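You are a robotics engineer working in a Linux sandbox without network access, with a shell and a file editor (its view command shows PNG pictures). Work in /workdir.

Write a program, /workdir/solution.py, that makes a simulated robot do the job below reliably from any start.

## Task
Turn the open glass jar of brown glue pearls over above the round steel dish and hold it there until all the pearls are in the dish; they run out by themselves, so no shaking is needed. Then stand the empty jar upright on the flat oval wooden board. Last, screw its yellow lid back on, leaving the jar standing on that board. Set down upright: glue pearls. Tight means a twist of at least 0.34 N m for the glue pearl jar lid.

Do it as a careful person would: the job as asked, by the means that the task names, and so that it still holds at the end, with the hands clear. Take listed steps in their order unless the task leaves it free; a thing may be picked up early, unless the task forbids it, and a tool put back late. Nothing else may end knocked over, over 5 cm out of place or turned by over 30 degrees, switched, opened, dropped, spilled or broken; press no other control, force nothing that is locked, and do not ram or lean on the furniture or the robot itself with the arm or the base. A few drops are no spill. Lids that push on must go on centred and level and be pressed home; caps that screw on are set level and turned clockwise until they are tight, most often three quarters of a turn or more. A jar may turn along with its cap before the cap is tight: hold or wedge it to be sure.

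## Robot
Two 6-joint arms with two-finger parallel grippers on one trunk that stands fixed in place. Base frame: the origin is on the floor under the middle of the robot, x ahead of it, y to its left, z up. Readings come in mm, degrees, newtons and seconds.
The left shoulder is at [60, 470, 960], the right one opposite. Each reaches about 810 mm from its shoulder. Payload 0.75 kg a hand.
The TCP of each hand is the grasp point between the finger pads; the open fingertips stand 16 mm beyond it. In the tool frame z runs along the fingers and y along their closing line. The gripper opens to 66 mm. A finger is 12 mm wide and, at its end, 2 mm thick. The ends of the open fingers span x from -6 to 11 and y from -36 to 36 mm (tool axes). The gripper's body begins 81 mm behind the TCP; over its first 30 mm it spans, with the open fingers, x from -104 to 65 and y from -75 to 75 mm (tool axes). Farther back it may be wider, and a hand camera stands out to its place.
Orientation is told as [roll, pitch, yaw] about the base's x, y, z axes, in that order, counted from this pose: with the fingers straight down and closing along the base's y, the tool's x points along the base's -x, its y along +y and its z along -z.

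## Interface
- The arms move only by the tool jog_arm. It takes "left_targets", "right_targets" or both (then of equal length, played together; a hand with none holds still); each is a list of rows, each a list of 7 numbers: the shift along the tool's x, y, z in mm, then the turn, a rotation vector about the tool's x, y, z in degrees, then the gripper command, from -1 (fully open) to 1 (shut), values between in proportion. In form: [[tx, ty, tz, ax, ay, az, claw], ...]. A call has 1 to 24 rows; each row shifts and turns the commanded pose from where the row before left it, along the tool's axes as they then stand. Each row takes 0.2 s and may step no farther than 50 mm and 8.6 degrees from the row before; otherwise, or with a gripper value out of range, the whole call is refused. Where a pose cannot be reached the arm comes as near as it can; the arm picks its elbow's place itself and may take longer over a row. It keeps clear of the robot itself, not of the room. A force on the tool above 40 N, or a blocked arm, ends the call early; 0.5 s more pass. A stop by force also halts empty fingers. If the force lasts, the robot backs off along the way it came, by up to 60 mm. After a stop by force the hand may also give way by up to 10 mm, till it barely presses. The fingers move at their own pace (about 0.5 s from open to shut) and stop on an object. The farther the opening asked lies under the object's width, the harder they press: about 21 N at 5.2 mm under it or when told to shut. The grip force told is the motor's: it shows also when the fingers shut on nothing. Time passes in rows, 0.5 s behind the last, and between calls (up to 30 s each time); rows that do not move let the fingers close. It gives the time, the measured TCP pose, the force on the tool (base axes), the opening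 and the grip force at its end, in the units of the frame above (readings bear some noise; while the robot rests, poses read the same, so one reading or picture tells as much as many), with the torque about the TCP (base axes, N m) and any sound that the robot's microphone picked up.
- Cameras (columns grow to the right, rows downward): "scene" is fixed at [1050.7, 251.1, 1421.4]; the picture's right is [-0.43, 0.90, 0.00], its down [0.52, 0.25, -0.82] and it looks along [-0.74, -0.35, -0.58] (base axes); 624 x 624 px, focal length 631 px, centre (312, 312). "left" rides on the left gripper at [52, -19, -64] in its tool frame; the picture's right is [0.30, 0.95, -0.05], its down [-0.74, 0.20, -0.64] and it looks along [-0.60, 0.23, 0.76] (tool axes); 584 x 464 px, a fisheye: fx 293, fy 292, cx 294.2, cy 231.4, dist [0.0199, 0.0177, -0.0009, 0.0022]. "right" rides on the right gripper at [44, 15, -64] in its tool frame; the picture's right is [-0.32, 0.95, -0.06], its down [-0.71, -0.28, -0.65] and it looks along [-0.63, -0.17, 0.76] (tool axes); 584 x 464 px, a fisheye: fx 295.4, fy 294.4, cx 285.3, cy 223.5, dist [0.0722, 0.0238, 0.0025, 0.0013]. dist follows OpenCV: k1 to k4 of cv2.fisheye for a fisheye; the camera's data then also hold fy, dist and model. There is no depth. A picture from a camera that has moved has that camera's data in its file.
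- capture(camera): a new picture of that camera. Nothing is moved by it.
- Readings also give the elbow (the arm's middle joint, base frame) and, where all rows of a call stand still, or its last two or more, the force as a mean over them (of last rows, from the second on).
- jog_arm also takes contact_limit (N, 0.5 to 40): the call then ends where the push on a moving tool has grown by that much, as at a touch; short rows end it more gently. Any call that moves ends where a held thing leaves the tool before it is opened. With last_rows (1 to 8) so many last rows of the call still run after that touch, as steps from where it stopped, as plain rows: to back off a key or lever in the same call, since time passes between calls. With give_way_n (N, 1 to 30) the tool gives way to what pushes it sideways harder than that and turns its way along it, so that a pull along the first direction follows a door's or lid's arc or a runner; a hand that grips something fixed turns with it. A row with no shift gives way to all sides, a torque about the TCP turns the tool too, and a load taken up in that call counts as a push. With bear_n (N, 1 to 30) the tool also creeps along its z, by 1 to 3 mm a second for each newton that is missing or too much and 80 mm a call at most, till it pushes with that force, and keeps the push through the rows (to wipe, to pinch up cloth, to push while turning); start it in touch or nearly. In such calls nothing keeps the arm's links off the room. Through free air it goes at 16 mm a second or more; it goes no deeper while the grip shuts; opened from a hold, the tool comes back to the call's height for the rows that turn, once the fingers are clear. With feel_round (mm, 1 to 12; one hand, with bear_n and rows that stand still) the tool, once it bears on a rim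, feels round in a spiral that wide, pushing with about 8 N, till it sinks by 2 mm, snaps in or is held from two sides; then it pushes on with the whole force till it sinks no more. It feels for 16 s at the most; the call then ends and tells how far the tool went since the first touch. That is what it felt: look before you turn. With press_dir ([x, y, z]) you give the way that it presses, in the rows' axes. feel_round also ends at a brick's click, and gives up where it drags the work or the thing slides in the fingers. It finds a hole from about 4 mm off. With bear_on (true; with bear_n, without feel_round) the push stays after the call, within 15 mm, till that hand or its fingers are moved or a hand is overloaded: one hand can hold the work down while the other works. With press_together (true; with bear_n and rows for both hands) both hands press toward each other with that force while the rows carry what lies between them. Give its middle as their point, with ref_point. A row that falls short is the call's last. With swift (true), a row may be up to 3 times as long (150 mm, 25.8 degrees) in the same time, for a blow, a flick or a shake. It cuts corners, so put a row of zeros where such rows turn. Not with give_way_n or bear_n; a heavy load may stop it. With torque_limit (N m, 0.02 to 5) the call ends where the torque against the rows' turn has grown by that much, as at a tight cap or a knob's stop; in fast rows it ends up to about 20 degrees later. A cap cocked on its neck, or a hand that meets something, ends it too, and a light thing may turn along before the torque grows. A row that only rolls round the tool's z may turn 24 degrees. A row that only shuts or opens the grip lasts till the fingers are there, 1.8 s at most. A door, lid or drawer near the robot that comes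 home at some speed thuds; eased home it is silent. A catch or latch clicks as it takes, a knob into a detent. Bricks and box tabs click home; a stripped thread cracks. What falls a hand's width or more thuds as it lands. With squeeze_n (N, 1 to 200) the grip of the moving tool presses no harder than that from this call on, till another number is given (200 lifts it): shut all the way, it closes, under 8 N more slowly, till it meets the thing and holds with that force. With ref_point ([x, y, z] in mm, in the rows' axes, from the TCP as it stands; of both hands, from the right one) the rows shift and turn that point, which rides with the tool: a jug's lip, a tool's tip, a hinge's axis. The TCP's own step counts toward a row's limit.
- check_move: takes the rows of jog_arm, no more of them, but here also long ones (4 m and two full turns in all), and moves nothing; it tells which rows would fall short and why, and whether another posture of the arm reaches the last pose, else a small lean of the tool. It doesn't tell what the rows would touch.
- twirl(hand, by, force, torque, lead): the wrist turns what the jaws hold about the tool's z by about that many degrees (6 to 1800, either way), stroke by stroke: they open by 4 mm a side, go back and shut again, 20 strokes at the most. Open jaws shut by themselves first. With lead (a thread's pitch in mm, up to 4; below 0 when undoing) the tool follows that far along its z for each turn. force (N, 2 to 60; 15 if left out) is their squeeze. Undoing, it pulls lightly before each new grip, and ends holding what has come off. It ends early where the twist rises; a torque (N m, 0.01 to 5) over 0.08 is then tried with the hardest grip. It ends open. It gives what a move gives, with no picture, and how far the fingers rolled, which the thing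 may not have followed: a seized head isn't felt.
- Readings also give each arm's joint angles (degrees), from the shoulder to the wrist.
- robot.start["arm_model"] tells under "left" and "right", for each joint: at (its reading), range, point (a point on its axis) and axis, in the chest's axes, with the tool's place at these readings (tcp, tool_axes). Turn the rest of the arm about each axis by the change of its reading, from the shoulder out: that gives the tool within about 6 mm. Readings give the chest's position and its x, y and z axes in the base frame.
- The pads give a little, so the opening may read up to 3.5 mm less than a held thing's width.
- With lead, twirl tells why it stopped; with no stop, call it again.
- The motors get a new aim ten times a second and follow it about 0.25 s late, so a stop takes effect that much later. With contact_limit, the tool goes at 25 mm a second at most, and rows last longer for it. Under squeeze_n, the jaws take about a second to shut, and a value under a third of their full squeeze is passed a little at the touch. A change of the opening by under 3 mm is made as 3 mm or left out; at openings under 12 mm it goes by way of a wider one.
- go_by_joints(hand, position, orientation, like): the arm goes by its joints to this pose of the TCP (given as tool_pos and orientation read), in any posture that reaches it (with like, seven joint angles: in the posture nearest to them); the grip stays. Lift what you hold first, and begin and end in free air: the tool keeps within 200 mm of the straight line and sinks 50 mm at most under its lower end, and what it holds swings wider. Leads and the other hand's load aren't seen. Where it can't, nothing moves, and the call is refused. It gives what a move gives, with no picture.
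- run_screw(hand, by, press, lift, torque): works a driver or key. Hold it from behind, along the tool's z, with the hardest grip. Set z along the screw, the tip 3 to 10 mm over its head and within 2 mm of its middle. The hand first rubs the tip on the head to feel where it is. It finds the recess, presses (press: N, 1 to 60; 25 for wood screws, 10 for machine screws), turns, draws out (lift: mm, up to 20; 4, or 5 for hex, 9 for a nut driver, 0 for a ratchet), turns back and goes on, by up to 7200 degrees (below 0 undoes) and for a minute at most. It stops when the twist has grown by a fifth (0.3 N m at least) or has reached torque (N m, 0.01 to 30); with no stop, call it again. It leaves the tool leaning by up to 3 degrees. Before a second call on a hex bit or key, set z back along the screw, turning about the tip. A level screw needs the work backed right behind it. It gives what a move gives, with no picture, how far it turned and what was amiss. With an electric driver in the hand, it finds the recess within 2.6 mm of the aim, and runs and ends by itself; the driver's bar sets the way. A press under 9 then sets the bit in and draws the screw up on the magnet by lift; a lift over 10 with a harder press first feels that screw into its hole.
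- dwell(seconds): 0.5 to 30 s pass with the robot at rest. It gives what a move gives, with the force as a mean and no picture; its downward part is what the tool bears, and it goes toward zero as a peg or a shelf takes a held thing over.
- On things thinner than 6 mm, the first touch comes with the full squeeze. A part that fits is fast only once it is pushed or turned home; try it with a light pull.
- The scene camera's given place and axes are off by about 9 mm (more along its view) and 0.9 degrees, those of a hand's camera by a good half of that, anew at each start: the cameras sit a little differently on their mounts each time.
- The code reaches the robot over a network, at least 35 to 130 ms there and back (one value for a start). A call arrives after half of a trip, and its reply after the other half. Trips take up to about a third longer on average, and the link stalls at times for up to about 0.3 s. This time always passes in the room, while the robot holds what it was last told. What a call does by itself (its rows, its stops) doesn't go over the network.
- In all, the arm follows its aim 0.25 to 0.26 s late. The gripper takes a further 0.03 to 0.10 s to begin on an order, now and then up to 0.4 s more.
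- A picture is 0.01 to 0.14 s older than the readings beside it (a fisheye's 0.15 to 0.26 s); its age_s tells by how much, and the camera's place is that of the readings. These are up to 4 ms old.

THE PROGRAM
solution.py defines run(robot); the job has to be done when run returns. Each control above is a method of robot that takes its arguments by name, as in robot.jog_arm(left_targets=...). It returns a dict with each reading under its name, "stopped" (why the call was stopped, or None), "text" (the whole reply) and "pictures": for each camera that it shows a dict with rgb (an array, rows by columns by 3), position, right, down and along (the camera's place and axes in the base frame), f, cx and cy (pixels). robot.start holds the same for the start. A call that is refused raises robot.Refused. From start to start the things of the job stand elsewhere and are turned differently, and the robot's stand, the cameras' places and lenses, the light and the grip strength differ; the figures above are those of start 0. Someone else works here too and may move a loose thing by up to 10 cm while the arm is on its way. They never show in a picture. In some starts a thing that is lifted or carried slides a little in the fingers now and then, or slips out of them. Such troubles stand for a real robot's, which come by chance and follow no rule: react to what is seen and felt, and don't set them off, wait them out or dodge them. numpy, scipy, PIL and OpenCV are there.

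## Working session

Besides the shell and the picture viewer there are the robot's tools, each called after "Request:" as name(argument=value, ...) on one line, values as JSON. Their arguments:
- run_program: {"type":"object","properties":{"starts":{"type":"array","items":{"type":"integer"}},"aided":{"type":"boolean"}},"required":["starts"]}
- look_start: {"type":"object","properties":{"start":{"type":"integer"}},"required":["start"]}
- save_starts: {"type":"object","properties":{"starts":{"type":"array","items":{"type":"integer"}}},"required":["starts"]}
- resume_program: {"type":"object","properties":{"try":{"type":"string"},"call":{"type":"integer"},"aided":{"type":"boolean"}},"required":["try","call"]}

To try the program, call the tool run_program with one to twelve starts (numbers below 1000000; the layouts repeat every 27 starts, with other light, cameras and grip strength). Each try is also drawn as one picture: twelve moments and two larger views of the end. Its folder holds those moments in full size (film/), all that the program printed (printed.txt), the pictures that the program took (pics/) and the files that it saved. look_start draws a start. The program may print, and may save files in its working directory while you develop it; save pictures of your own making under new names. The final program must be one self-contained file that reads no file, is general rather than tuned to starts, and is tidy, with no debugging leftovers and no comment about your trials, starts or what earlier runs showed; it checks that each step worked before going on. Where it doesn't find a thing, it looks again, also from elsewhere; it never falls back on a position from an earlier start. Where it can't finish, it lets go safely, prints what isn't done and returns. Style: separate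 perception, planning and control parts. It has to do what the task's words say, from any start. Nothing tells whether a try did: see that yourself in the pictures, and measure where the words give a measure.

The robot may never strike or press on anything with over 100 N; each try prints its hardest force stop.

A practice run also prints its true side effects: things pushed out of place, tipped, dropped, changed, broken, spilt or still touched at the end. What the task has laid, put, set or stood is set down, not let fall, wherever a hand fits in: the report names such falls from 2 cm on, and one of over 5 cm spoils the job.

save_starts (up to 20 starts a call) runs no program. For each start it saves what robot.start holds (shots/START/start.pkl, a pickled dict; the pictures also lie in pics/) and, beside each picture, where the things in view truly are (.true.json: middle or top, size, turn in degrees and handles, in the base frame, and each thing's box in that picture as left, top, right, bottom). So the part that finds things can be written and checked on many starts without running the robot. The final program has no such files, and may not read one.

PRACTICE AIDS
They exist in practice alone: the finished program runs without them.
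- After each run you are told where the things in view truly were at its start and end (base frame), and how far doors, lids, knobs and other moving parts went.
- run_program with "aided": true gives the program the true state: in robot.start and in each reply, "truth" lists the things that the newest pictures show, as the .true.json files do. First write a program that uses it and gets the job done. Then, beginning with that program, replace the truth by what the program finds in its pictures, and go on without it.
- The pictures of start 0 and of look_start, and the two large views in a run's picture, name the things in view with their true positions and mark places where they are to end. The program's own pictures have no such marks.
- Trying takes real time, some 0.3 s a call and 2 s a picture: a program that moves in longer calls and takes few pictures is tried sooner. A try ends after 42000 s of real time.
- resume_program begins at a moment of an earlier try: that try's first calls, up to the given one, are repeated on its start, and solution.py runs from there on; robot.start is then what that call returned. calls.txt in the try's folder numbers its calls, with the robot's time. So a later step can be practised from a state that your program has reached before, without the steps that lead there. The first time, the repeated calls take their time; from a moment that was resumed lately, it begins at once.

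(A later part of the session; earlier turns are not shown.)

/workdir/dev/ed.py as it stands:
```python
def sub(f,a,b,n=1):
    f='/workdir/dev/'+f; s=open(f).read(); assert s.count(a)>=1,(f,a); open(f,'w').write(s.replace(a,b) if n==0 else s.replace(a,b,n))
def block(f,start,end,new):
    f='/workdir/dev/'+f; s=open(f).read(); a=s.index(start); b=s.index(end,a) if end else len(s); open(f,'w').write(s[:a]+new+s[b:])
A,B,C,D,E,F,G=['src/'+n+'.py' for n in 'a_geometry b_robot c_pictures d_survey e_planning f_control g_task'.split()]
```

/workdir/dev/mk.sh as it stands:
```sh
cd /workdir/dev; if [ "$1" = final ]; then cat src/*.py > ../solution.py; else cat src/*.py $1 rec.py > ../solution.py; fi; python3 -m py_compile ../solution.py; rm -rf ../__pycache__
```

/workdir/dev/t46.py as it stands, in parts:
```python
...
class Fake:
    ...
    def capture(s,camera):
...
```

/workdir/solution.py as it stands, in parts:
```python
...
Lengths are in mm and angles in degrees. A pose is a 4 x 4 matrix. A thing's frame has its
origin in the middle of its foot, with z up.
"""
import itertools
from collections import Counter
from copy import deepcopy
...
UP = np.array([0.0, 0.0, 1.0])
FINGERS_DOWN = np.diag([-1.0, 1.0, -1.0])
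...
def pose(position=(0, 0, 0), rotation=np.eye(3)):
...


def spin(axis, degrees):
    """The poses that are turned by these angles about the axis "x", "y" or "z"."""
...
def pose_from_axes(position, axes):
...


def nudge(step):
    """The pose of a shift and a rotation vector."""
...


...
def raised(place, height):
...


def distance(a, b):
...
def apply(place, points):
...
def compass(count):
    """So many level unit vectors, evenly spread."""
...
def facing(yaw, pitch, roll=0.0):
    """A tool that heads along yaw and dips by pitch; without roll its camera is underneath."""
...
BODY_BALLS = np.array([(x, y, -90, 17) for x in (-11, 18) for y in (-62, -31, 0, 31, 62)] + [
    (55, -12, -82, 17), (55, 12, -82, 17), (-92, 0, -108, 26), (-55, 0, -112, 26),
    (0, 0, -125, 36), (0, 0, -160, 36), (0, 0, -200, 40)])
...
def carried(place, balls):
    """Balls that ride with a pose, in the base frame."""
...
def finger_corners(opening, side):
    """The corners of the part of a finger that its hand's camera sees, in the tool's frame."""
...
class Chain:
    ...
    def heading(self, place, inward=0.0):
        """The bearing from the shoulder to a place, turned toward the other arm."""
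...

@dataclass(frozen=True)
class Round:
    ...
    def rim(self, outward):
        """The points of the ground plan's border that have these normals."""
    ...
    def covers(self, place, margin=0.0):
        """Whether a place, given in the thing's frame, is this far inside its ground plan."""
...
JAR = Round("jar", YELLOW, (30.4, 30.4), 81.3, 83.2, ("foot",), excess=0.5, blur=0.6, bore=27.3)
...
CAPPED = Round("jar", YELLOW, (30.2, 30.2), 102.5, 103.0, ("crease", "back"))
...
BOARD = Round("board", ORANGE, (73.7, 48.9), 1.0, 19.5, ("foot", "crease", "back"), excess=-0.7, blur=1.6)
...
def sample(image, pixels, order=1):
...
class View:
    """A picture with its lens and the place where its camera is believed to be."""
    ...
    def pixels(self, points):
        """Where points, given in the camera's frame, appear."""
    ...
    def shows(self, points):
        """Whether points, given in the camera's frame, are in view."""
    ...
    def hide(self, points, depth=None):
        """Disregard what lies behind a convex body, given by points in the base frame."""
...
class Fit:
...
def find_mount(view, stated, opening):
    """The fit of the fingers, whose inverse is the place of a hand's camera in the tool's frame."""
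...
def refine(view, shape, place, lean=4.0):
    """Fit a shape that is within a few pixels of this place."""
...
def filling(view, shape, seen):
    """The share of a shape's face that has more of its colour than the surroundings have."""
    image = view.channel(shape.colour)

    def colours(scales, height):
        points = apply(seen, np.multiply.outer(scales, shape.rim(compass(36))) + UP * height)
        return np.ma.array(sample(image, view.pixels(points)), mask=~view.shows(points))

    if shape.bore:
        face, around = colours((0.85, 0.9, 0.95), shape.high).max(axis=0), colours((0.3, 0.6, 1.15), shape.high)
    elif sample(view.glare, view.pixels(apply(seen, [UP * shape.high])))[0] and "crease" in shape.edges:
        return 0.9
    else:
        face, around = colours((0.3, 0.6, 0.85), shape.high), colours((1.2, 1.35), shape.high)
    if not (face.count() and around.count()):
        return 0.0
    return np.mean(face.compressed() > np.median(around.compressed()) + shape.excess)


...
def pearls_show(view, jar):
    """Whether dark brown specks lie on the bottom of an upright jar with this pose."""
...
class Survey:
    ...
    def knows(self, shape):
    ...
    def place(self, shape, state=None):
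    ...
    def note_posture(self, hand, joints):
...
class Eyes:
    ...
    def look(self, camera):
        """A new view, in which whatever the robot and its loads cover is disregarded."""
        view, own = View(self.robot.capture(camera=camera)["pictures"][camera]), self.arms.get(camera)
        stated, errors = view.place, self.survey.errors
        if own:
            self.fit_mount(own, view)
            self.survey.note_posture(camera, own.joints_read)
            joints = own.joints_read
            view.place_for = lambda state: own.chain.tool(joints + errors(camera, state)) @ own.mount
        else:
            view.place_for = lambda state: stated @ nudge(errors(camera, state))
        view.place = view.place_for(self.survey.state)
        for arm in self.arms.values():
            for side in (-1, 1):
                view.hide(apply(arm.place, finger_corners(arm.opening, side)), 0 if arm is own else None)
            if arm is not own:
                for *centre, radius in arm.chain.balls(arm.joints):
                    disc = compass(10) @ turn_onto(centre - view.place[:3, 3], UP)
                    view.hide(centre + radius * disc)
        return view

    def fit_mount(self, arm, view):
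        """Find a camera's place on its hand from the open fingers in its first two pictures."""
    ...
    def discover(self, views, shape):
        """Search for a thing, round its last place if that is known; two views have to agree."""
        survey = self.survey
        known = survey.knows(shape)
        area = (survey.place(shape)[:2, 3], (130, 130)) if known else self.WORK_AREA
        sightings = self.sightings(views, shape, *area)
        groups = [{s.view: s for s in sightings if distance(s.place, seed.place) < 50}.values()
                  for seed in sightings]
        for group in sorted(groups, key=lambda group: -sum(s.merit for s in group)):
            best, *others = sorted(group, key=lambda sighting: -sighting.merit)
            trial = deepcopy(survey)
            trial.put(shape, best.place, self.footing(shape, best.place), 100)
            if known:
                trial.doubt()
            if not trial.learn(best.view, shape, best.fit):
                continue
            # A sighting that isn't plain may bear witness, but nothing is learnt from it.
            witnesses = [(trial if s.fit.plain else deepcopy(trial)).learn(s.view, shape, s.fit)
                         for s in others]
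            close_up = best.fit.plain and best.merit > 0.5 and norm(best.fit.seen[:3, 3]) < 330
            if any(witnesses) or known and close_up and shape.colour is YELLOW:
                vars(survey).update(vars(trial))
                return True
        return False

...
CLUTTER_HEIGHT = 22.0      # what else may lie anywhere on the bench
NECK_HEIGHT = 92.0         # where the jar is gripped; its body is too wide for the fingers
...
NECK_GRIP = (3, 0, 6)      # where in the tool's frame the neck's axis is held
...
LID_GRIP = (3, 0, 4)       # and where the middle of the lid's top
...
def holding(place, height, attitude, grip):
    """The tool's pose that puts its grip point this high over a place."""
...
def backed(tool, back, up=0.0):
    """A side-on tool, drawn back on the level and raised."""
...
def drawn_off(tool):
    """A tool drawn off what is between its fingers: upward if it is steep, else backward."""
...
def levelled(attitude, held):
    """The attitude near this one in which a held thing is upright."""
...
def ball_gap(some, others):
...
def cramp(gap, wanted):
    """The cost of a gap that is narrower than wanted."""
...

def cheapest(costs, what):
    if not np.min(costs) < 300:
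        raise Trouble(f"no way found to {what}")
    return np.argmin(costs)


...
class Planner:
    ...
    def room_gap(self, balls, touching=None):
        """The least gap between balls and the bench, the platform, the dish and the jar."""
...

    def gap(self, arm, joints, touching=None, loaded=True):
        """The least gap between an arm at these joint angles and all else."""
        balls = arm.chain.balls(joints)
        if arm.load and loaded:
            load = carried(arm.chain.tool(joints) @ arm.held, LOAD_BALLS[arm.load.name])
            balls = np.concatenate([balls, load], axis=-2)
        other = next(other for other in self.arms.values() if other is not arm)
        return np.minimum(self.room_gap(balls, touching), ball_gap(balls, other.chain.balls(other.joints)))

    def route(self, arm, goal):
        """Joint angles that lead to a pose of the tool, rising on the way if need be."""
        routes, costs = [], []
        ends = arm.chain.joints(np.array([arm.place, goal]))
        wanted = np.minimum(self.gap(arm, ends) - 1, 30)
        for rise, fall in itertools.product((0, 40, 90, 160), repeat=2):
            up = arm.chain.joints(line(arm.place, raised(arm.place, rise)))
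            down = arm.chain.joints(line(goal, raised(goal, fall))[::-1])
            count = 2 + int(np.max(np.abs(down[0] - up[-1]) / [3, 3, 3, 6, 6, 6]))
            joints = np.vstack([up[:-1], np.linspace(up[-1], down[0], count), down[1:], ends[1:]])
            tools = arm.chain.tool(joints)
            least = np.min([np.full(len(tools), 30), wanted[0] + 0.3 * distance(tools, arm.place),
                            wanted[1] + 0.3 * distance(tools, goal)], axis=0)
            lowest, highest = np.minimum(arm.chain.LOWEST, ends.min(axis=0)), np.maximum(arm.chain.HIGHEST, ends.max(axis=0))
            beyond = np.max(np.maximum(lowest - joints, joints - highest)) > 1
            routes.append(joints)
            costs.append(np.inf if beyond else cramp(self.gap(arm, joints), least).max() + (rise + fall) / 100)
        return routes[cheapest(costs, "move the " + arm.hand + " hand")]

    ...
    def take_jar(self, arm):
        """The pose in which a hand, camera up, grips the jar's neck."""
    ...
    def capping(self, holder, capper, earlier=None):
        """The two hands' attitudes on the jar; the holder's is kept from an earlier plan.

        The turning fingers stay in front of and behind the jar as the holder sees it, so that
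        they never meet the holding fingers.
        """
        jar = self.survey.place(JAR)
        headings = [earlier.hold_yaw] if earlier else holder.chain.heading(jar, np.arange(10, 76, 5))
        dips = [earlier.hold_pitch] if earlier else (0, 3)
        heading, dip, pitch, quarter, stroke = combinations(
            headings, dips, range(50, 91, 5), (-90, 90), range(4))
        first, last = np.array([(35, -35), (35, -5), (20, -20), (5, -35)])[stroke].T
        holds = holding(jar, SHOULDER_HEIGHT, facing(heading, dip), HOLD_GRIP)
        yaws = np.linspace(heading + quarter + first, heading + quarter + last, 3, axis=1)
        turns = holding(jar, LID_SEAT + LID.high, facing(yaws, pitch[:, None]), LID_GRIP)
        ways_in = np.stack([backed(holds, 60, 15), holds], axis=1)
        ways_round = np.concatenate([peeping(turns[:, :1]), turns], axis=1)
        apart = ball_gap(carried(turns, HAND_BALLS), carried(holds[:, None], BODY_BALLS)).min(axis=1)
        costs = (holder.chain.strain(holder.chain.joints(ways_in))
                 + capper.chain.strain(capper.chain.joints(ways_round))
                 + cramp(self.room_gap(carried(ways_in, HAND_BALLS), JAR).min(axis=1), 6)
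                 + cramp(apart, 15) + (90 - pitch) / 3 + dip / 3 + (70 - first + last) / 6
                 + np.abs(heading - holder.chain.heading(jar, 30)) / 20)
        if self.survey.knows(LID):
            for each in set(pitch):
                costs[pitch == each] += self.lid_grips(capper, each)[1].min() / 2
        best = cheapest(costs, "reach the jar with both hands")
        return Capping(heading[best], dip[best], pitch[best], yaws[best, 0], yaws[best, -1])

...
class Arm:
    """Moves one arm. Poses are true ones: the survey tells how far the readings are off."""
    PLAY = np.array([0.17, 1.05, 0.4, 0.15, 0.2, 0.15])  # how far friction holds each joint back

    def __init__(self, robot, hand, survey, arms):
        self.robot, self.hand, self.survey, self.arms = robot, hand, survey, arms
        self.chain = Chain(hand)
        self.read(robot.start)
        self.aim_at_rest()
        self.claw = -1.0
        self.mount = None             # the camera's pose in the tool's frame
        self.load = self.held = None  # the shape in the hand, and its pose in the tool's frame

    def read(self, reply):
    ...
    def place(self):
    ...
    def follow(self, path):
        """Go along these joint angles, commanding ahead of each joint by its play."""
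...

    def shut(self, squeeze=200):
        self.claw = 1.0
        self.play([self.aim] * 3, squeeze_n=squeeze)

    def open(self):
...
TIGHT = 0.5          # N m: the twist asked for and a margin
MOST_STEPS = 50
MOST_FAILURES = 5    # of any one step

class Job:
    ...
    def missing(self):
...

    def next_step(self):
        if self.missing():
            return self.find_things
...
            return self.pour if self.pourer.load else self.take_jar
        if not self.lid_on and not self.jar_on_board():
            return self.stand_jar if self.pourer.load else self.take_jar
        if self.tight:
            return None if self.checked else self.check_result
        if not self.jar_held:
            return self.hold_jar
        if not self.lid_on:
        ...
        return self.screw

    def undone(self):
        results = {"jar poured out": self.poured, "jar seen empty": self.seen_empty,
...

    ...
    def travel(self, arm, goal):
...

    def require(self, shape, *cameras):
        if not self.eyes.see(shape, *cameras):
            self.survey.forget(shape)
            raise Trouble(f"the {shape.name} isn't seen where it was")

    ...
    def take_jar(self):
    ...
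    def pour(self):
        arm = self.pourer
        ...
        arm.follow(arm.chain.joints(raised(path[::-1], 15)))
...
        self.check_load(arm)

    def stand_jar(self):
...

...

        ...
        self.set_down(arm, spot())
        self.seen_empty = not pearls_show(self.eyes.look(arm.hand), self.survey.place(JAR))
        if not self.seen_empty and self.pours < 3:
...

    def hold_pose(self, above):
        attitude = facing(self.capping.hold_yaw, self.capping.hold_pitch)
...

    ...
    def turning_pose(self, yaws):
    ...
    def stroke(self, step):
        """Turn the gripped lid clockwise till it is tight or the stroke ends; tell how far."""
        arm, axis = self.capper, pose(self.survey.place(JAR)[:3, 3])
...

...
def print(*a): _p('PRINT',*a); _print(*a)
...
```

```bash
cd /workdir/dev; python3 sm.py 040 | sed 's/D //g' | cut -c1-300; echo; grep -E "=====|load|STOP|SOUND|shut|PRINT|open|settle|dish|relax" ../runs/040_start76/dbg.txt | awk '/take_jar/{f=1} f' | head -48 | cut -c1-170
```

```text
040_69 |F |TJ -0/21 |P <row 8 (right hand): LEFT[23]> |recover |F |TJ -2/22 |P -1/22 3/26 <TEST jar let go over the dish[69]> |recover THUD[70] |F <not found: jar[99]> |recover |F <not found: jar[128]> |recover |F <not found: jar[157]> |recover |F <not found: jar[186]> |recover |F <not found: jar[21
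040_76 |F |TJ -1/22 <row 6 (right hand): LEFT[18]> |recover |F |TJ -1/22 |P -1/22 -1/29 -0/25 <row 2 (right hand): the force on the tool passed its limit a[69]> |recover THUD[70] |F <not found: jar[99]> |recover |F <not found: jar[128]> |recover |F <not found: jar[157]> |recover |F <not found: jar[1
040_77 |F |TJ -0/23 |P -1/23 <TEST jar let go over the dish[38]> |recover |F <not found: jar[68]> |recover |F <not found: jar[97]> |recover |F <not found: jar[126]> |recover |F |TJ -1/24 |SJ -1/26 |H p70/40 |TL p70/40 -2/69 THUD[214] <TEST lid let go on the way[214]> |recover |F |TL p70/40 -1/69 |SL
040_79 |F |TJ -0/23 |P -0/23 <TEST jar let go over the dish[42]> |recover THUD[43] |F <not found: jar[72]> |recover |F <not found: jar[101]> |recover |F <not found: jar[130]> |recover |F <not found: jar[159]> |recover |F <not found: jar[188]> |recover |recover <Not done: jar seen empty, jar on the b
040_80 |F |TJ 1/22 |P 0/22 <TEST jar let go over the dish[46]> |recover |F |TJ -2/25 |SJ -1/26 |H p90/70 |TL p90/70 -3/89 THUD[131] <TEST lid let go on the way[131]> |recover |F |TL p85/70 1/85 |SL 0/85 ..........|S |C tw 28 [0.2, 0.4, 0.56, 0.61]
040_82 |F |TJ -0/22 |P -0/22 -0/26 -0/22 <TEST jar let go over the dish[38]> |recover |F <not found: jar[68]> |recover |F <not found: jar[97]> |recover |F <not found: jar[126]> |recover |F <not found: jar[155]> |recover |F <not found: jar[184]> |recover |recover <Not done: jar seen empty, jar on the
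040_83 |F |TJ -1/21 |P -1/21 <TEST jar let go over the dish[39]> |recover |F <not found: jar[69]> |recover |F <not found: jar[98]> |recover |F <not found: jar[127]> |recover |F <not found: jar[156]> |recover |F <not found: jar[185]> |recover |recover <Not done: jar seen empty, jar on the board, lid 
040_84 |F |TJ -1/22 |P -1/22 <TEST jar let go over the dish[41]> |recover |F <not found: jar[71]> |recover |F <not found: jar[100]> |recover |F <not found: jar[129]> |recover |F <not found: jar[158]> |recover |F <not found: jar[187]> |recover |recover <Not done: jar seen empty, jar on the board, lid

[7] ===== take_jar
[11] settle r t26 1.97 [355.2 -14.9 904.3] F [2 1 5] w [65.9, 65.9] jar[334, 23, 857]y-48t0 lid[424, 293, 815]y-29t0
[14] settle r t28 1.08 [334.3  18.6 895.3] F [-6 -6  4] w [65.9, 65.9] jar[334, 23, 857]y-48t0 lid[424, 293, 815]y-29t0
[16] shut r t30  [333.8  19.2 895.5] F [-4 -5  5] w [65.9, 53.3] jar[334, 23, 857]y-48t0 lid[424, 293, 815]y-29t0
[17]   r#8 load jar ok w53.3 slid-1.1 [ 5.1 -0.3  2.9] pitch 21.8 roll -0.2 tilt 0.9 jar[334, 23, 857]y-48t0
[18] STOP stopped in row 6 (right hand): the held thing left the tool; the commanded pose is now the measured one {}
[18] PRINT Trouble: stopped in row 6 (right hand): the held thing left the tool; the commanded pose is now the measured one
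[18] ===== recover
[20] open l t35  [ 309.9  269.1 1064.7] F [ 3 -3  2] w [65.9, 0.0] jar[332, 21, 857]y-47t0 lid[424, 293, 815]y-29t0
[23] open r t40  [333.5  19.1 938.4] F [-1  0  0] w [65.9, 65.7] jar[332, 21, 857]y-47t0 lid[424, 293, 815]y-29t0
[25] ===== find_things
[37] ===== take_jar
[41] settle r t72 1.38 [352.  -18.1 905.3] F [2 0 5] w [65.9, 65.7] jar[332, 21, 857]y-47t0 lid[424, 293, 815]y-29t0
[43] settle r t74 1.1 [333.2  15.9 896. ] F [-11 -12   4] w [65.9, 65.7] jar[332, 21, 857]y-47t0 lid[424, 293, 815]y-29t0
[45] settle r t75 0.94 [332.1  16.6 895.6] F [12 10 -6] w [65.9, 65.7] jar[332, 21, 857]y-47t0 lid[424, 293, 815]y-29t0
[47] shut r t76  [331.8  16.9 895.8] F [ 8  8 -1] w [65.9, 53.3] jar[332, 21, 857]y-47t0 lid[424, 293, 815]y-29t0
[48]   r#21 load jar ok w53.3 slid-1.2 [ 5.2 -0.2  3. ] pitch 22.1 roll -0.0 tilt 0.7 jar[332, 21, 857]y-47t0
[50]   r#22 load jar ok w53.3 slid-1.1 [ 5.1 -0.2  3. ] pitch 22.2 roll 0.0 tilt 1.2 jar[330, 19, 894]y-47t1
[50] ===== pour
[51]   s#23 dish ok v0.35 s0.99 q0.99 top [ 334.6 -140.2  804.7] n [-1.7 -0.3] -> [ 334.1 -140.1  804.8] err [-2.9 -0.1 -3.2]
[53]   r#24 load jar ok w53.3 slid-1.0 [ 5.1 -0.4  3.1] pitch 22.1 roll -0.3 tilt 0.9 jar[336, -139, 927]y-78t1
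[54]   s#25 dish NOT SEEN v0.06 s0.16
[55]   l#26 dish ok v0.47 s0.97 q0.97 top [ 333.3 -142.6  800.6] n [0.8 1.5] -> [ 334.3 -140.2  804.8] err [-2.7 -0.2 -3.2]
[56]   r#27 dish ok v0.42 s1.00 q1.00 top [ 334.9 -140.4  807.2] n [-1.9 -2.7] -> [ 334.3 -140.2  804.8] err [-2.7 -0.2 -3.2]
[57] settle r t86 1.62 [ 335.6 -145.9  964.3] F [-12  -5   0] w [65.9, 53.3] jar[339, -140, 924]y-78t1 lid[424, 293, 815]y-29t0
[59]   r#28 load jar ok w53.3 slid-1.0 [ 5. -1.  3.] pitch 21.8 roll -1.4 tilt 65.7 jar[391, -120, 905]y-63t64
[60] settle r t91 1.97 [ 352.2 -139.5  921.6] F [ 12   4 -12] w [65.9, 53.3] jar[390, -122, 904]y-64t65 lid[424, 293, 815]y-29t0
[65]   r#29 load jar ok w52.9 slid-1.4 [ 3.9 -0.2  0.6] pitch 28.6 roll 0.8 tilt 156.9 jar[335, -118, 959]y-103t160
[68]   r#30 load jar ok w52.9 slid-0.4 [ 3.6 -0.3  1.7] pitch 25.3 roll -0.3 tilt 3.1 jar[339, -143, 937]y-76t3
[69] STOP stopped in row 2 (right hand): the force on the tool passed its limit at 40 N (the readings are from after the stop); the commanded pose is now the measured one
[69] PRINT Trouble: stopped in row 2 (right hand): the force on the tool passed its limit at 40 N (the readings are from after the stop); the commanded pose is now the me
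[69] ===== recover
[70] SOUND heard: thud, thud, thud
[71] open l t125  [ 309.7  271.  1068.2] F [ 3 -3  3] w [65.9, 65.9] jar[-169, 824, 44]y20t90 lid[423, 293, 815]y-35t0
[74] open r t130  [ 336.6 -148.6  982.6] F [-2 -2  0] w [65.9, 65.9] jar[-257, 790, 44]y22t90 lid[423, 293, 815]y-35t0
[77] ===== find_things
[99] PRINT Trouble: not found: jar
[99] ===== recover
[101] open l t185  [ 270.5  149.  1059.3] F [-6 11 -6] w [65.9, 65.9] jar[-257, 790, 44]y22t90 lid[423, 293, 815]y-35t0
[104] open r t190  [ 271.4 -149.4 1062.7] F [ -8 -12  -7] w [65.9, 65.9] jar[-257, 790, 44]y22t90 lid[423, 293, 815]y-35t0
[106] ===== find_things
[128] PRINT Trouble: not found: jar
[128] ===== recover
[130] open l t240  [ 269.5  149.7 1061.2] F [-7 12 -8] w [65.9, 65.9] jar[-257, 790, 44]y22t90 lid[423, 293, 815]y-35t0
[133] open r t246  [ 270.3 -146.9 1060.1] F [ -6 -12  -8] w [65.9, 65.9] jar[-257, 790, 44]y22t90 lid[423, 293, 815]y-35t0
[135] ===== find_things
[157] PRINT Trouble: not found: jar
[157] ===== recover
```

View /workdir/runs/040_start76/film.png

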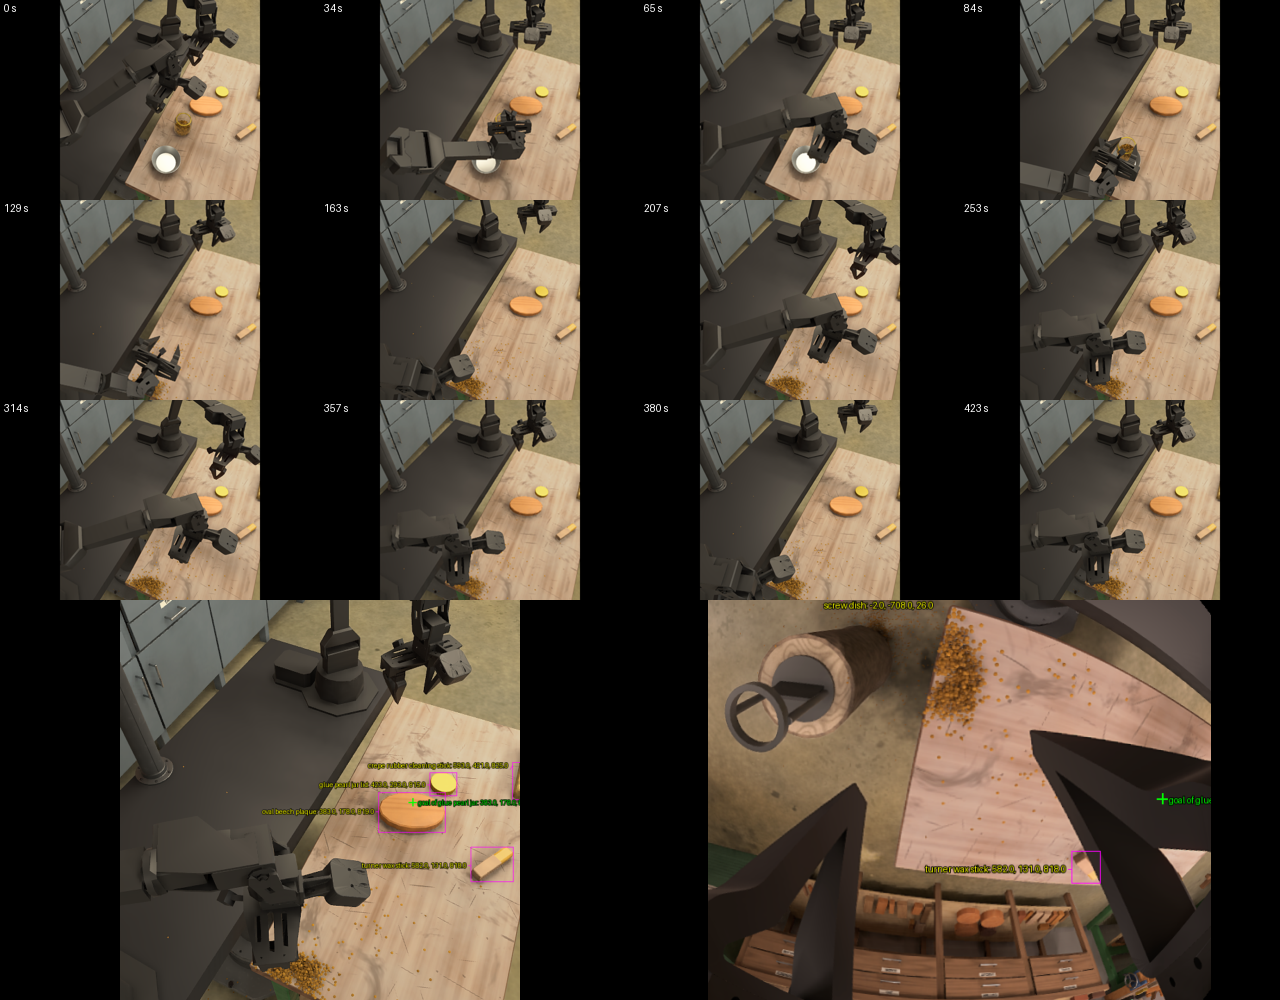

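```bash
cd /workdir/dev; sh mk.sh final; python3 -m pyflakes ../solution.py 2>&1 | head; awk 'length>100{print FILENAME":"FNR": "$0}' src/*.py | cut -c5-; python3 - <<'E'
import ast,re,collections
s=open('/workdir/solution.py').read(); t=ast.parse(s); names=set()
for n in ast.walk(t):
    if isinstance(n,(ast.FunctionDef,ast.ClassDef)): names.add(n.name)
    if isinstance(n,ast.Name) and isinstance(n.ctx,ast.Store): names.add(n.id)
    if isinstance(n,ast.Attribute) and isinstance(n.ctx,ast.Store): names.add(n.attr)
    if isinstance(n,ast.alias): names.add(n.asname or n.name)
print([n for n in names if len(re.findall(r'\b'+n+r'\b',s))<2])
E
grep -c below ../runs/040_start77/dbg.txt; grep -E "load lid" ../runs/040_start77/dbg.txt | sed -n 3,5p | cut -c1-150
```

```text
python3.13: No module named pyflakes
c_pictures.py:58:         far, near, side = (self.low, self.high, 1) if eye[2] > self.low else (self.high, self.low, -1)
c_pictures.py:64:             for chosen, height, way, colour in map(kinds.get, self.edges if sense > 0 else ["foot"]):
c_pictures.py:75: BOARD = Round("board", ORANGE, (73.7, 48.9), 1.0, 19.5, ("foot", "crease", "back"), excess=-0.7, blur=1.6)
c_pictures.py:108:         self.place = pose_from_axes(picture["position"], [picture[k] for k in ("right", "down", "along")])
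c_pictures.py:129:             scale = theta * np.polyval([*lens["dist"][::-1], 1], np.minimum(theta, 1.4) ** 2) / radius
c_pictures.py:314:     return max((refine(view, shape, start, lean=8) for start in starts), key=lambda fit: fit.support)
c_pictures.py:326:         face, around = colours((0.85, 0.9, 0.95), shape.high).max(axis=0), colours((0.3, 0.6, 1.15), shape.high)
c_pictures.py:327:     elif sample(view.glare, view.pixels(apply(seen, [UP * shape.high])))[0] and "crease" in shape.edges:
d_survey.py:110: HULLS = {"jar": np.vstack([36 * compass(16), 36 * compass(16) + 65 * UP, 31 * compass(16) + 84 * UP]),
d_survey.py:113:                         for radius in (JAR.bore, JAR.radii[0]) for height in (JAR.low, JAR.high)], axis=1)
d_survey.py:134:         view, own = View(self.robot.capture(camera=camera)["pictures"][camera]), self.arms.get(camera)
d_survey.py:140:             view.place_for = lambda state: own.chain.tool(joints + errors(camera, state)) @ own.mount
d_survey.py:146:                 view.hide(apply(arm.place, finger_corners(arm.opening, side)), 0 if arm is own else None)
d_survey.py:157:             fits.append(find_mount(view, inv(arm.chain.tool(arm.joints_read)) @ view.place, arm.opening))
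e_planning.py:86:         gaps = [np.where((beside > 0) & (above > 0), np.hypot(beside, above), np.maximum(beside, above))
e_planning.py:88:         return np.min(np.min([z - self.survey.bench - CLUTTER_HEIGHT, *gaps], axis=0) - radius, axis=-1)
e_planning.py:97:         return np.minimum(self.room_gap(balls, touching), ball_gap(balls, other.chain.balls(other.joints)))
e_planning.py:112:             lowest, highest = np.minimum(arm.chain.LOWEST, ends.min(axis=0)), np.maximum(arm.chain.HIGHEST, ends.max(axis=0))
e_planning.py:115:             costs.append(np.inf if beyond else cramp(self.gap(arm, joints), least).max() + (rise + fall) / 100)
e_planning.py:130:         grips = holding(jar, NECK_HEIGHT, facing(arm.chain.heading(jar, inward), pitch, 180), NECK_GRIP)
e_planning.py:131:         joints = arm.chain.joints(np.stack([backed(grips, 70, 90), backed(grips, 45), grips], axis=1))
e_planning.py:165:         attitudes = spin("z", arm.chain.heading(place, inward)) @ spin("y", -lean) @ levelled(attitude, arm.held)
e_planning.py:177:         side_on, from_above = (norm((spots - arm.chain.shoulder)[:, :2], axis=1) for arm in (pourer, capper))
e_planning.py:178:         costs = 18 * norm(shares, axis=1) ** 2 + cramp(730, side_on) / 4 + cramp(560, from_above) / 50
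e_planning.py:188:         headings = [earlier.hold_yaw] if earlier else holder.chain.heading(jar, np.arange(10, 76, 5))
e_planning.py:198:         apart = ball_gap(carried(turns, HAND_BALLS), carried(holds[:, None], BODY_BALLS)).min(axis=1)
f_control.py:20:         self.joints_read = self.chain.joints(pose(reply[self.hand + "_tool_pos"], angles.as_matrix() @ FINGERS_DOWN))
g_task.py:28:         self.poured = self.seen_empty = self.jar_held = self.lid_on = self.tight = self.checked = False
g_task.py:42:                 and BOARD.covers(inv(survey.place(BOARD)) @ survey.place(JAR), 15 if self.lid_on else 28))
g_task.py:290:         self.close_in(arm, LID, plan, [lambda grip: raised(grip, 100), lambda grip: raised(grip, 25)])
g_task.py:294:         """The tool's pose that holds the lid level and centred, at this height over the jar's foot."""
g_task.py:332:         return holding(self.survey.place(JAR), CAPPED.high, facing(yaws, self.capping.pitch), LID_GRIP)
g_task.py:340:             arm.follow(arm.chain.joints(axis @ spin("z", [-step / 2, -step]) @ inv(axis) @ arm.place))
g_task.py:347:             self.close_in(self.capper, self.jar_shape, lambda: self.turning_pose(self.capping.first_yaw), [peeping])
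g_task.py:364:             arm.follow(arm.chain.joints(self.turning_pose(np.linspace(first_yaw - turned, first_yaw, 12))))
['run']
333
[243]   l#98 load lid ok w59.7 slid-0.6 [3.3 0.2 3.3] pitch 69.4 roll -0.0 tilt 0.5 lid[425, 251, 809]y103t180
[245]   l#99 load lid ok w59.4 slid-0.5 [3.3 0.2 3.4] pitch 69.4 roll -0.1 tilt 1.2 lid[424, 250, 851]y103t179
[249]   l#101 load lid ok w59.4 slid-0.4 [3.2 0.2 3.5] pitch 69.5 roll -0.1 tilt 0.2 lid[495, 70, 954]y120t179
```

```bash
cd /workdir/dev; cp -r src src_v6; cat > /tmp/e.py <<'EOF'
from ed import *
# pictures
sub(C,'''        far, near, side = (self.low, self.high, 1) if eye[2] > self.low else (self.high, self.low, -1)
''','''        side = 1 if eye[2] > self.low else -1
        far, near = (self.low, self.high)[::side]
''')
sub(C,'''            for chosen, height, way, colour in map(kinds.get, self.edges if sense > 0 else ["foot"]):
''','''            for edge in self.edges if sense > 0 else ["foot"]:
                chosen, height, way, colour = kinds[edge]
''')
sub(C,'''("foot", "crease", "back"), excess=-0.7, blur=1.6)''','''("foot", "crease", "back"),
              excess=-0.7, blur=1.6)''')
sub(C,'''        self.place = pose_from_axes(picture["position"], [picture[k] for k in ("right", "down", "along")])
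''','''        axes = [picture[name] for name in ("right", "down", "along")]
        self.place = pose_from_axes(picture["position"], axes)
''')
sub(C,'''            scale = theta * np.polyval([*lens["dist"][::-1], 1], np.minimum(theta, 1.4) ** 2) / radius
''','''            distortion = np.polyval([*lens["dist"][::-1], 1], np.minimum(theta, 1.4) ** 2)
            scale = theta * distortion / radius
''')
sub(C,'''    return max((refine(view, shape, start, lean=8) for start in starts), key=lambda fit: fit.support)
''','''    fits = [refine(view, shape, start, lean=8) for start in starts]
    return max(fits, key=lambda fit: fit.support)
''')
block(C,'''    def colours(scales, height):''','''    if not (face.count()''','''    def colours(*scales):
        rings = np.multiply.outer(scales, shape.rim(compass(36))) + UP * shape.high
        points = apply(seen, rings)
        return np.ma.array(sample(image, view.pixels(points)), mask=~view.shows(points))

    shines = sample(view.glare, view.pixels(apply(seen, [UP * shape.high])))[0]
    if shape.bore:
        face, around = colours(0.85, 0.9, 0.95).max(axis=0), colours(0.3, 0.6, 1.15)
    elif shines and "crease" in shape.edges:
        return 0.9
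    else:
        face, around = colours(0.3, 0.6, 0.85), colours(1.2, 1.35)
''')
# survey
block(D,'HULLS = {','@dataclass','''# Corners of convex bodies that hide what is behind them.
HULLS = {name: np.vstack([radius * compass(count) + height * UP for radius, height in rings])
         for name, count, rings in (("jar", 16, ((36, 0), (36, 65), (31, 84))),
                                    ("lid", 24, ((30.5, 0), (30.5, 15))))}
RING_PIECES = np.stack([np.roll(radius * compass(24), end, axis=0) + UP * height
                        for end in (0, 1) for radius in (JAR.bore, JAR.radii[0])
                        for height in (JAR.low, JAR.high)], axis=1)


''')
block(D,'''        view, own = View(self.robot''','''            if arm is not own:''','''        view = View(self.robot.capture(camera=camera)["pictures"][camera])
        own, stated, errors = self.arms.get(camera), view.place, self.survey.errors
        if own:
            self.fit_mount(own, view)
            self.survey.note_posture(camera, own.joints_read)
            tool, joints = own.chain.tool, own.joints_read
            view.place_for = lambda state: tool(joints + errors(camera, state)) @ own.mount
        else:
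            view.place_for = lambda state: stated @ nudge(errors(camera, state))
        view.place = view.place_for(self.survey.state)
        for arm in self.arms.values():
            for side in (-1, 1):
                finger = apply(arm.place, finger_corners(arm.opening, side))
                view.hide(finger, 0 if arm is own else None)
''')
sub(D,'''            fits.append(find_mount(view, inv(arm.chain.tool(arm.joints_read)) @ view.place, arm.opening))
''','''            stated = inv(arm.chain.tool(arm.joints_read)) @ view.place
            fits.append(find_mount(view, stated, arm.opening))
''')
# planning
block(E,'''        gaps = [np.where((beside''','''    def gap(''','''        gaps = [z - self.survey.bench - CLUTTER_HEIGHT]
        for beside, above in blocks:
            off_the_edge = (beside > 0) & (above > 0)
            gaps.append(np.where(off_the_edge, np.hypot(beside, above), np.maximum(beside, above)))
        return np.min(np.min(gaps, axis=0) - radius, axis=-1)

''')
sub(E,'''np.minimum(self.room_gap(balls, touching), ball_gap(''','''np.minimum(self.room_gap(balls, touching),
                          ball_gap(''')
sub(E,'''            lowest, highest = np.minimum(arm.chain.LOWEST, ends.min(axis=0)), np.maximum(arm.chain.HIGHEST, ends.max(axis=0))
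''','')
sub(E,'''        for rise, fall in itertools''','''        lowest = np.minimum(arm.chain.LOWEST, ends.min(axis=0))
        highest = np.maximum(arm.chain.HIGHEST, ends.max(axis=0))
        for rise, fall in itertools''')
sub(E,'''            routes.append(joints)
            costs.append(np.inf if beyond else cramp(self.gap(arm, joints), least).max() + (rise + fall) / 100)
''','''            cost = cramp(self.gap(arm, joints), least).max() + (rise + fall) / 100
            routes.append(joints)
            costs.append(np.inf if beyond else cost)
''')
sub(E,'''        grips = holding(jar, NECK_HEIGHT, facing(arm.chain.heading(jar, inward), pitch, 180), NECK_GRIP)
        joints = arm.chain.joints(np.stack([backed(grips, 70, 90), backed(grips, 45), grips], axis=1))
''','''        attitudes = facing(arm.chain.heading(jar, inward), pitch, 180)
        grips = holding(jar, NECK_HEIGHT, attitudes, NECK_GRIP)
        ways_in = np.stack([backed(grips, 70, 90), backed(grips, 45), grips], axis=1)
        joints = arm.chain.joints(ways_in)
''')
sub(E,'''@ spin("y", -lean) @ levelled(attitude, arm.held)''','''@ spin("y", -lean)
                     @ levelled(attitude, arm.held))''')
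sub(E,'''attitudes = spin("z", arm.chain.heading(place''','''attitudes = (spin("z", arm.chain.heading(place''')
sub(E,'''[:, :2], axis=1) for arm in (pourer, capper))''','''[:, :2], axis=1)
                               for arm in (pourer, capper))''')
sub(E,'''18 * norm(shares, axis=1) ** 2 + cramp(730, side_on) / 4 + cramp(560, from_above) / 50''','''(18 * norm(shares, axis=1) ** 2
                 + cramp(730, side_on) / 4 + cramp(560, from_above) / 50)''')
sub(E,'''        headings = [earlier.hold_yaw] if earlier else holder.chain.heading(jar, np.arange(10, 76, 5))
        dips = [earlier.hold_pitch] if earlier else (0, 3)
''','''        if earlier:
            headings, dips = [earlier.hold_yaw], [earlier.hold_pitch]
        else:
            headings, dips = holder.chain.heading(jar, np.arange(10, 76, 5)), (0, 3)
''')
sub(E,'''carried(holds[:, None], BODY_BALLS)).min(axis=1)''','''carried(holds[:, None], BODY_BALLS))''')
sub(E,'''                 + cramp(apart, 15) + (90 - pitch) / 3''','''                 + cramp(apart.min(axis=1), 15)
                 + (90 - pitch) / 3''')
# control
sub(F,'''        self.joints_read = self.chain.joints(pose(reply[self.hand + "_tool_pos"], angles.as_matrix() @ FINGERS_DOWN))
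''','''        tool = pose(reply[self.hand + "_tool_pos"], angles.as_matrix() @ FINGERS_DOWN)
        self.joints_read = self.chain.joints(tool)
''')
sub(F,'def shut(self, squeeze=200):','def shut(self):')
sub(F,'squeeze_n=squeeze','squeeze_n=self.FULL_SQUEEZE')
sub(F,'''holds each joint back
''','''holds each joint back
    FULL_SQUEEZE = 200
''')
# task
sub(G,'''        self.poured = self.seen_empty = self.jar_held = self.lid_on = self.tight = self.checked = False
''','''        self.poured = self.inspected = self.empty = False
        self.jar_held = self.lid_on = self.tight = self.checked = False
''')
block(G,'''        survey = self.survey
        return (survey.knows(JAR)''','''    def next_step''','''        survey, margin = self.survey, 15 if self.lid_on else 28
        return (survey.knows(JAR) and survey.knows(BOARD)
                and BOARD.covers(inv(survey.place(BOARD)) @ survey.place(JAR), margin))

''')
sub(G,'''        if self.tight:
            return None''','''        if not self.inspected:
            return self.inspect_jar
        if self.tight:
            return None''')
sub(G,'"jar seen empty": self.seen_empty','"jar seen empty": self.empty')
sub(G,'''        self.poured, self.pours = True, self.pours + 1
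''','''        self.poured, self.inspected, self.pours = True, False, self.pours + 1
''')
block(G,'''        self.seen_empty = not''','''    def hold_pose''','''
    def inspect_jar(self):
        arm = self.pourer
        if distance(arm.place, self.survey.place(JAR)) > 150:
            self.travel(arm, drawn_off(self.planner.take_jar(arm)))
            self.require(JAR, arm.hand)
        self.empty = not pearls_show(self.eyes.look(arm.hand), self.survey.place(JAR))
        self.inspected = True
        if not self.empty and self.pours < MOST_POURS:
            print("Pearls are left in the jar; pouring again.")
            self.poured = False

''')
sub(G,'MOST_STEPS = 50\n','MOST_POURS = 3\nMOST_STEPS = 50\n')
sub(G,'''LID, plan, [lambda grip: raised(grip, 100)''','''LID, plan,
                      [lambda grip: raised(grip, 100)''')
sub(G,'''"""The tool's pose that holds the lid level and centred, at this height over the jar's foot."""''','''"""The tool's pose that holds the lid level and centred, this high over the jar's foot."""''')
sub(G,'''        return holding(self.survey.place(JAR), CAPPED.high, facing(yaws, self.capping.pitch), LID_GRIP)
''','''        attitudes = facing(yaws, self.capping.pitch)
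        return holding(self.survey.place(JAR), CAPPED.high, attitudes, LID_GRIP)
''')
sub(G,'''            arm.follow(arm.chain.joints(axis @ spin("z", [-step / 2, -step]) @ inv(axis) @ arm.place))
''','''            arc = axis @ spin("z", [-step / 2, -step]) @ inv(axis) @ arm.place
            arm.follow(arm.chain.joints(arc))
''')
sub(G,'''"""Turn the gripped lid clockwise till it is tight or the stroke ends; tell how far."""''','''"""Turn the gripped lid clockwise for one stroke; tell how far, and if it got tight."""''')
sub(G,'''self.jar_shape, lambda: self.turning_pose(self.capping.first_yaw), [peeping])''','''self.jar_shape,
                          lambda: self.turning_pose(self.capping.first_yaw), [peeping])''')
sub(G,'''            arm.follow(arm.chain.joints(self.turning_pose(np.linspace(first_yaw - turned, first_yaw, 12))))
''','''            way_back = self.turning_pose(np.linspace(first_yaw - turned, first_yaw, 12))
            arm.follow(arm.chain.joints(way_back))
''')
EOF
PYTHONPATH=. python3 /tmp/e.py; awk 'length>100{print FILENAME":"FNR": "$0}' src/*.py; sh mk.sh final; wc ../solution.py; grep -n "seen_empty\|emptied" ../solution.py; sed -n '/^class Job/,/# Moves that several/p' ../solution.py; tail -28 ../solution.py
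```

```text
 1627  8384 73749 ../solution.py
class Job:
    """Does the steps of the job, each time the first whose result doesn't hold yet."""

    def __init__(self, robot):
        self.survey, self.arms = Survey(), {}
        for hand in HANDS:
            self.arms[hand] = Arm(robot, hand, self.survey, self.arms)
        self.eyes = Eyes(robot, self.survey, self.arms)
        self.planner = Planner(self.survey, self.arms)
        self.pourer, self.capper = self.arms.values()  # the pourer later holds the jar
        self.capping = None
        self.origins = {}
        self.regrips_left = {"jar": 2, "lid": 3}
        self.pours = 0
        self.poured = self.inspected = self.empty = False
        self.jar_held = self.lid_on = self.tight = self.checked = False

    @property
    def jar_shape(self):
        return CAPPED if self.lid_on else JAR

    def missing(self):
        in_hand = [arm.load for arm in self.arms.values()]
        shapes = (BOARD, CAPPED) if self.lid_on else (BOARD, JAR, LID) if self.poured else THINGS
        return [shape for shape in shapes if not self.survey.knows(shape) and shape not in in_hand]

    def jar_on_board(self):
        survey, margin = self.survey, 15 if self.lid_on else 28
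        return (survey.knows(JAR) and survey.knows(BOARD)
                and BOARD.covers(inv(survey.place(BOARD)) @ survey.place(JAR), margin))

    def next_step(self):
        if self.missing():
            return self.find_things
        if not self.poured:
            return self.pour if self.pourer.load else self.take_jar
        if not self.lid_on and not self.jar_on_board():
            return self.stand_jar if self.pourer.load else self.take_jar
        if not self.inspected:
            return self.inspect_jar
        if self.tight:
            return None if self.checked else self.check_result
        if not self.jar_held:
            return self.hold_jar
        if not self.lid_on:
            return self.set_lid if self.capper.load else self.take_lid
        return self.screw

    def undone(self):
        results = {"jar poured out": self.poured, "jar seen empty": self.empty,
                   "jar on the board": self.poured and self.jar_on_board(),
                   "lid screwed tight": self.tight, "last check": self.checked}
        return [name for name, done in results.items() if not done]

    # Moves that several steps share
        if self.jar_held:
            yield self.pull_off_holder
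        yield self.recover


def attempt(action):
    """Run an action; tell whether it went without trouble."""
    try:
        action()
        return True
    except Trouble as trouble:
        print("Trouble:", trouble)
        return False


def run(robot):
    job, failures = Job(robot), Counter()
    for step in itertools.islice(iter(job.next_step, None), MOST_STEPS):
        if not attempt(step):
            if not attempt(job.recover):
                attempt(job.recover)
            failures[step] += 1
            if failures[step] == MOST_FAILURES:
                break
    if job.undone():
        for action in job.give_up():
            attempt(action)
        print("Not done:", ", ".join(job.undone()))
```

```bash
cd /workdir/dev; cat > /tmp/e.py <<'EOF'
from ed import *
docs={'find_things':'Look for the missing things, from other places too; give each hand its part.',
'take_jar':'Lift the jar by its neck.',
'pour':'Turn the jar over above the dish, slowly once the pearls run, hold it and turn back.',
'stand_jar':'Set the jar down upright on the board.',
'inspect_jar':'Look through the standing jar for pearls that are left.',
'hold_jar':'Hold the jar down on the board so that it can\'t turn with the lid.',
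'take_lid':'Lift the lid with the pitch at which it will be turned.',
'set_lid':'Set the lid level on the jar\'s neck.',
'screw':'Turn the lid stroke by stroke till it is tight in two grips running.',
'check_result':'Take the hands away and see that the closed jar still stands.'}
for k,v in docs.items(): sub(G,f'    def {k}(self):\n',f'    def {k}(self):\n        """{v}"""\n')
sub(G,'''    def require(self, shape, *cameras):
''','''    def require(self, shape, *cameras):
        """See a thing again, or give it up as missing."""
''')
sub(E,'''def cheapest(costs, what):
''','''def cheapest(costs, what):
    """The index of the best choice, provided that it is bearable."""
''')
sub(A,'''origin in the middle of its foot, with z up.
''','''origin in the middle of its foot, with z up.

The parts: geometry, the robot's build, perception, planning, control and the job's steps.
''')
EOF
PYTHONPATH=. python3 /tmp/e.py; awk 'length>100{print FILENAME":"FNR": "$0}' src/*.py; sh mk.sh final; cp -r src src_v7; md5sum ../solution.py; grep -nE "truth|open\(|pickle|start [0-9]|TODO|debug" ../solution.py | grep -v "arm.open()"
```

```text
d005ae8afd1e59404a64caa6911f70ab  ../solution.py
1185:    def open(self):
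```

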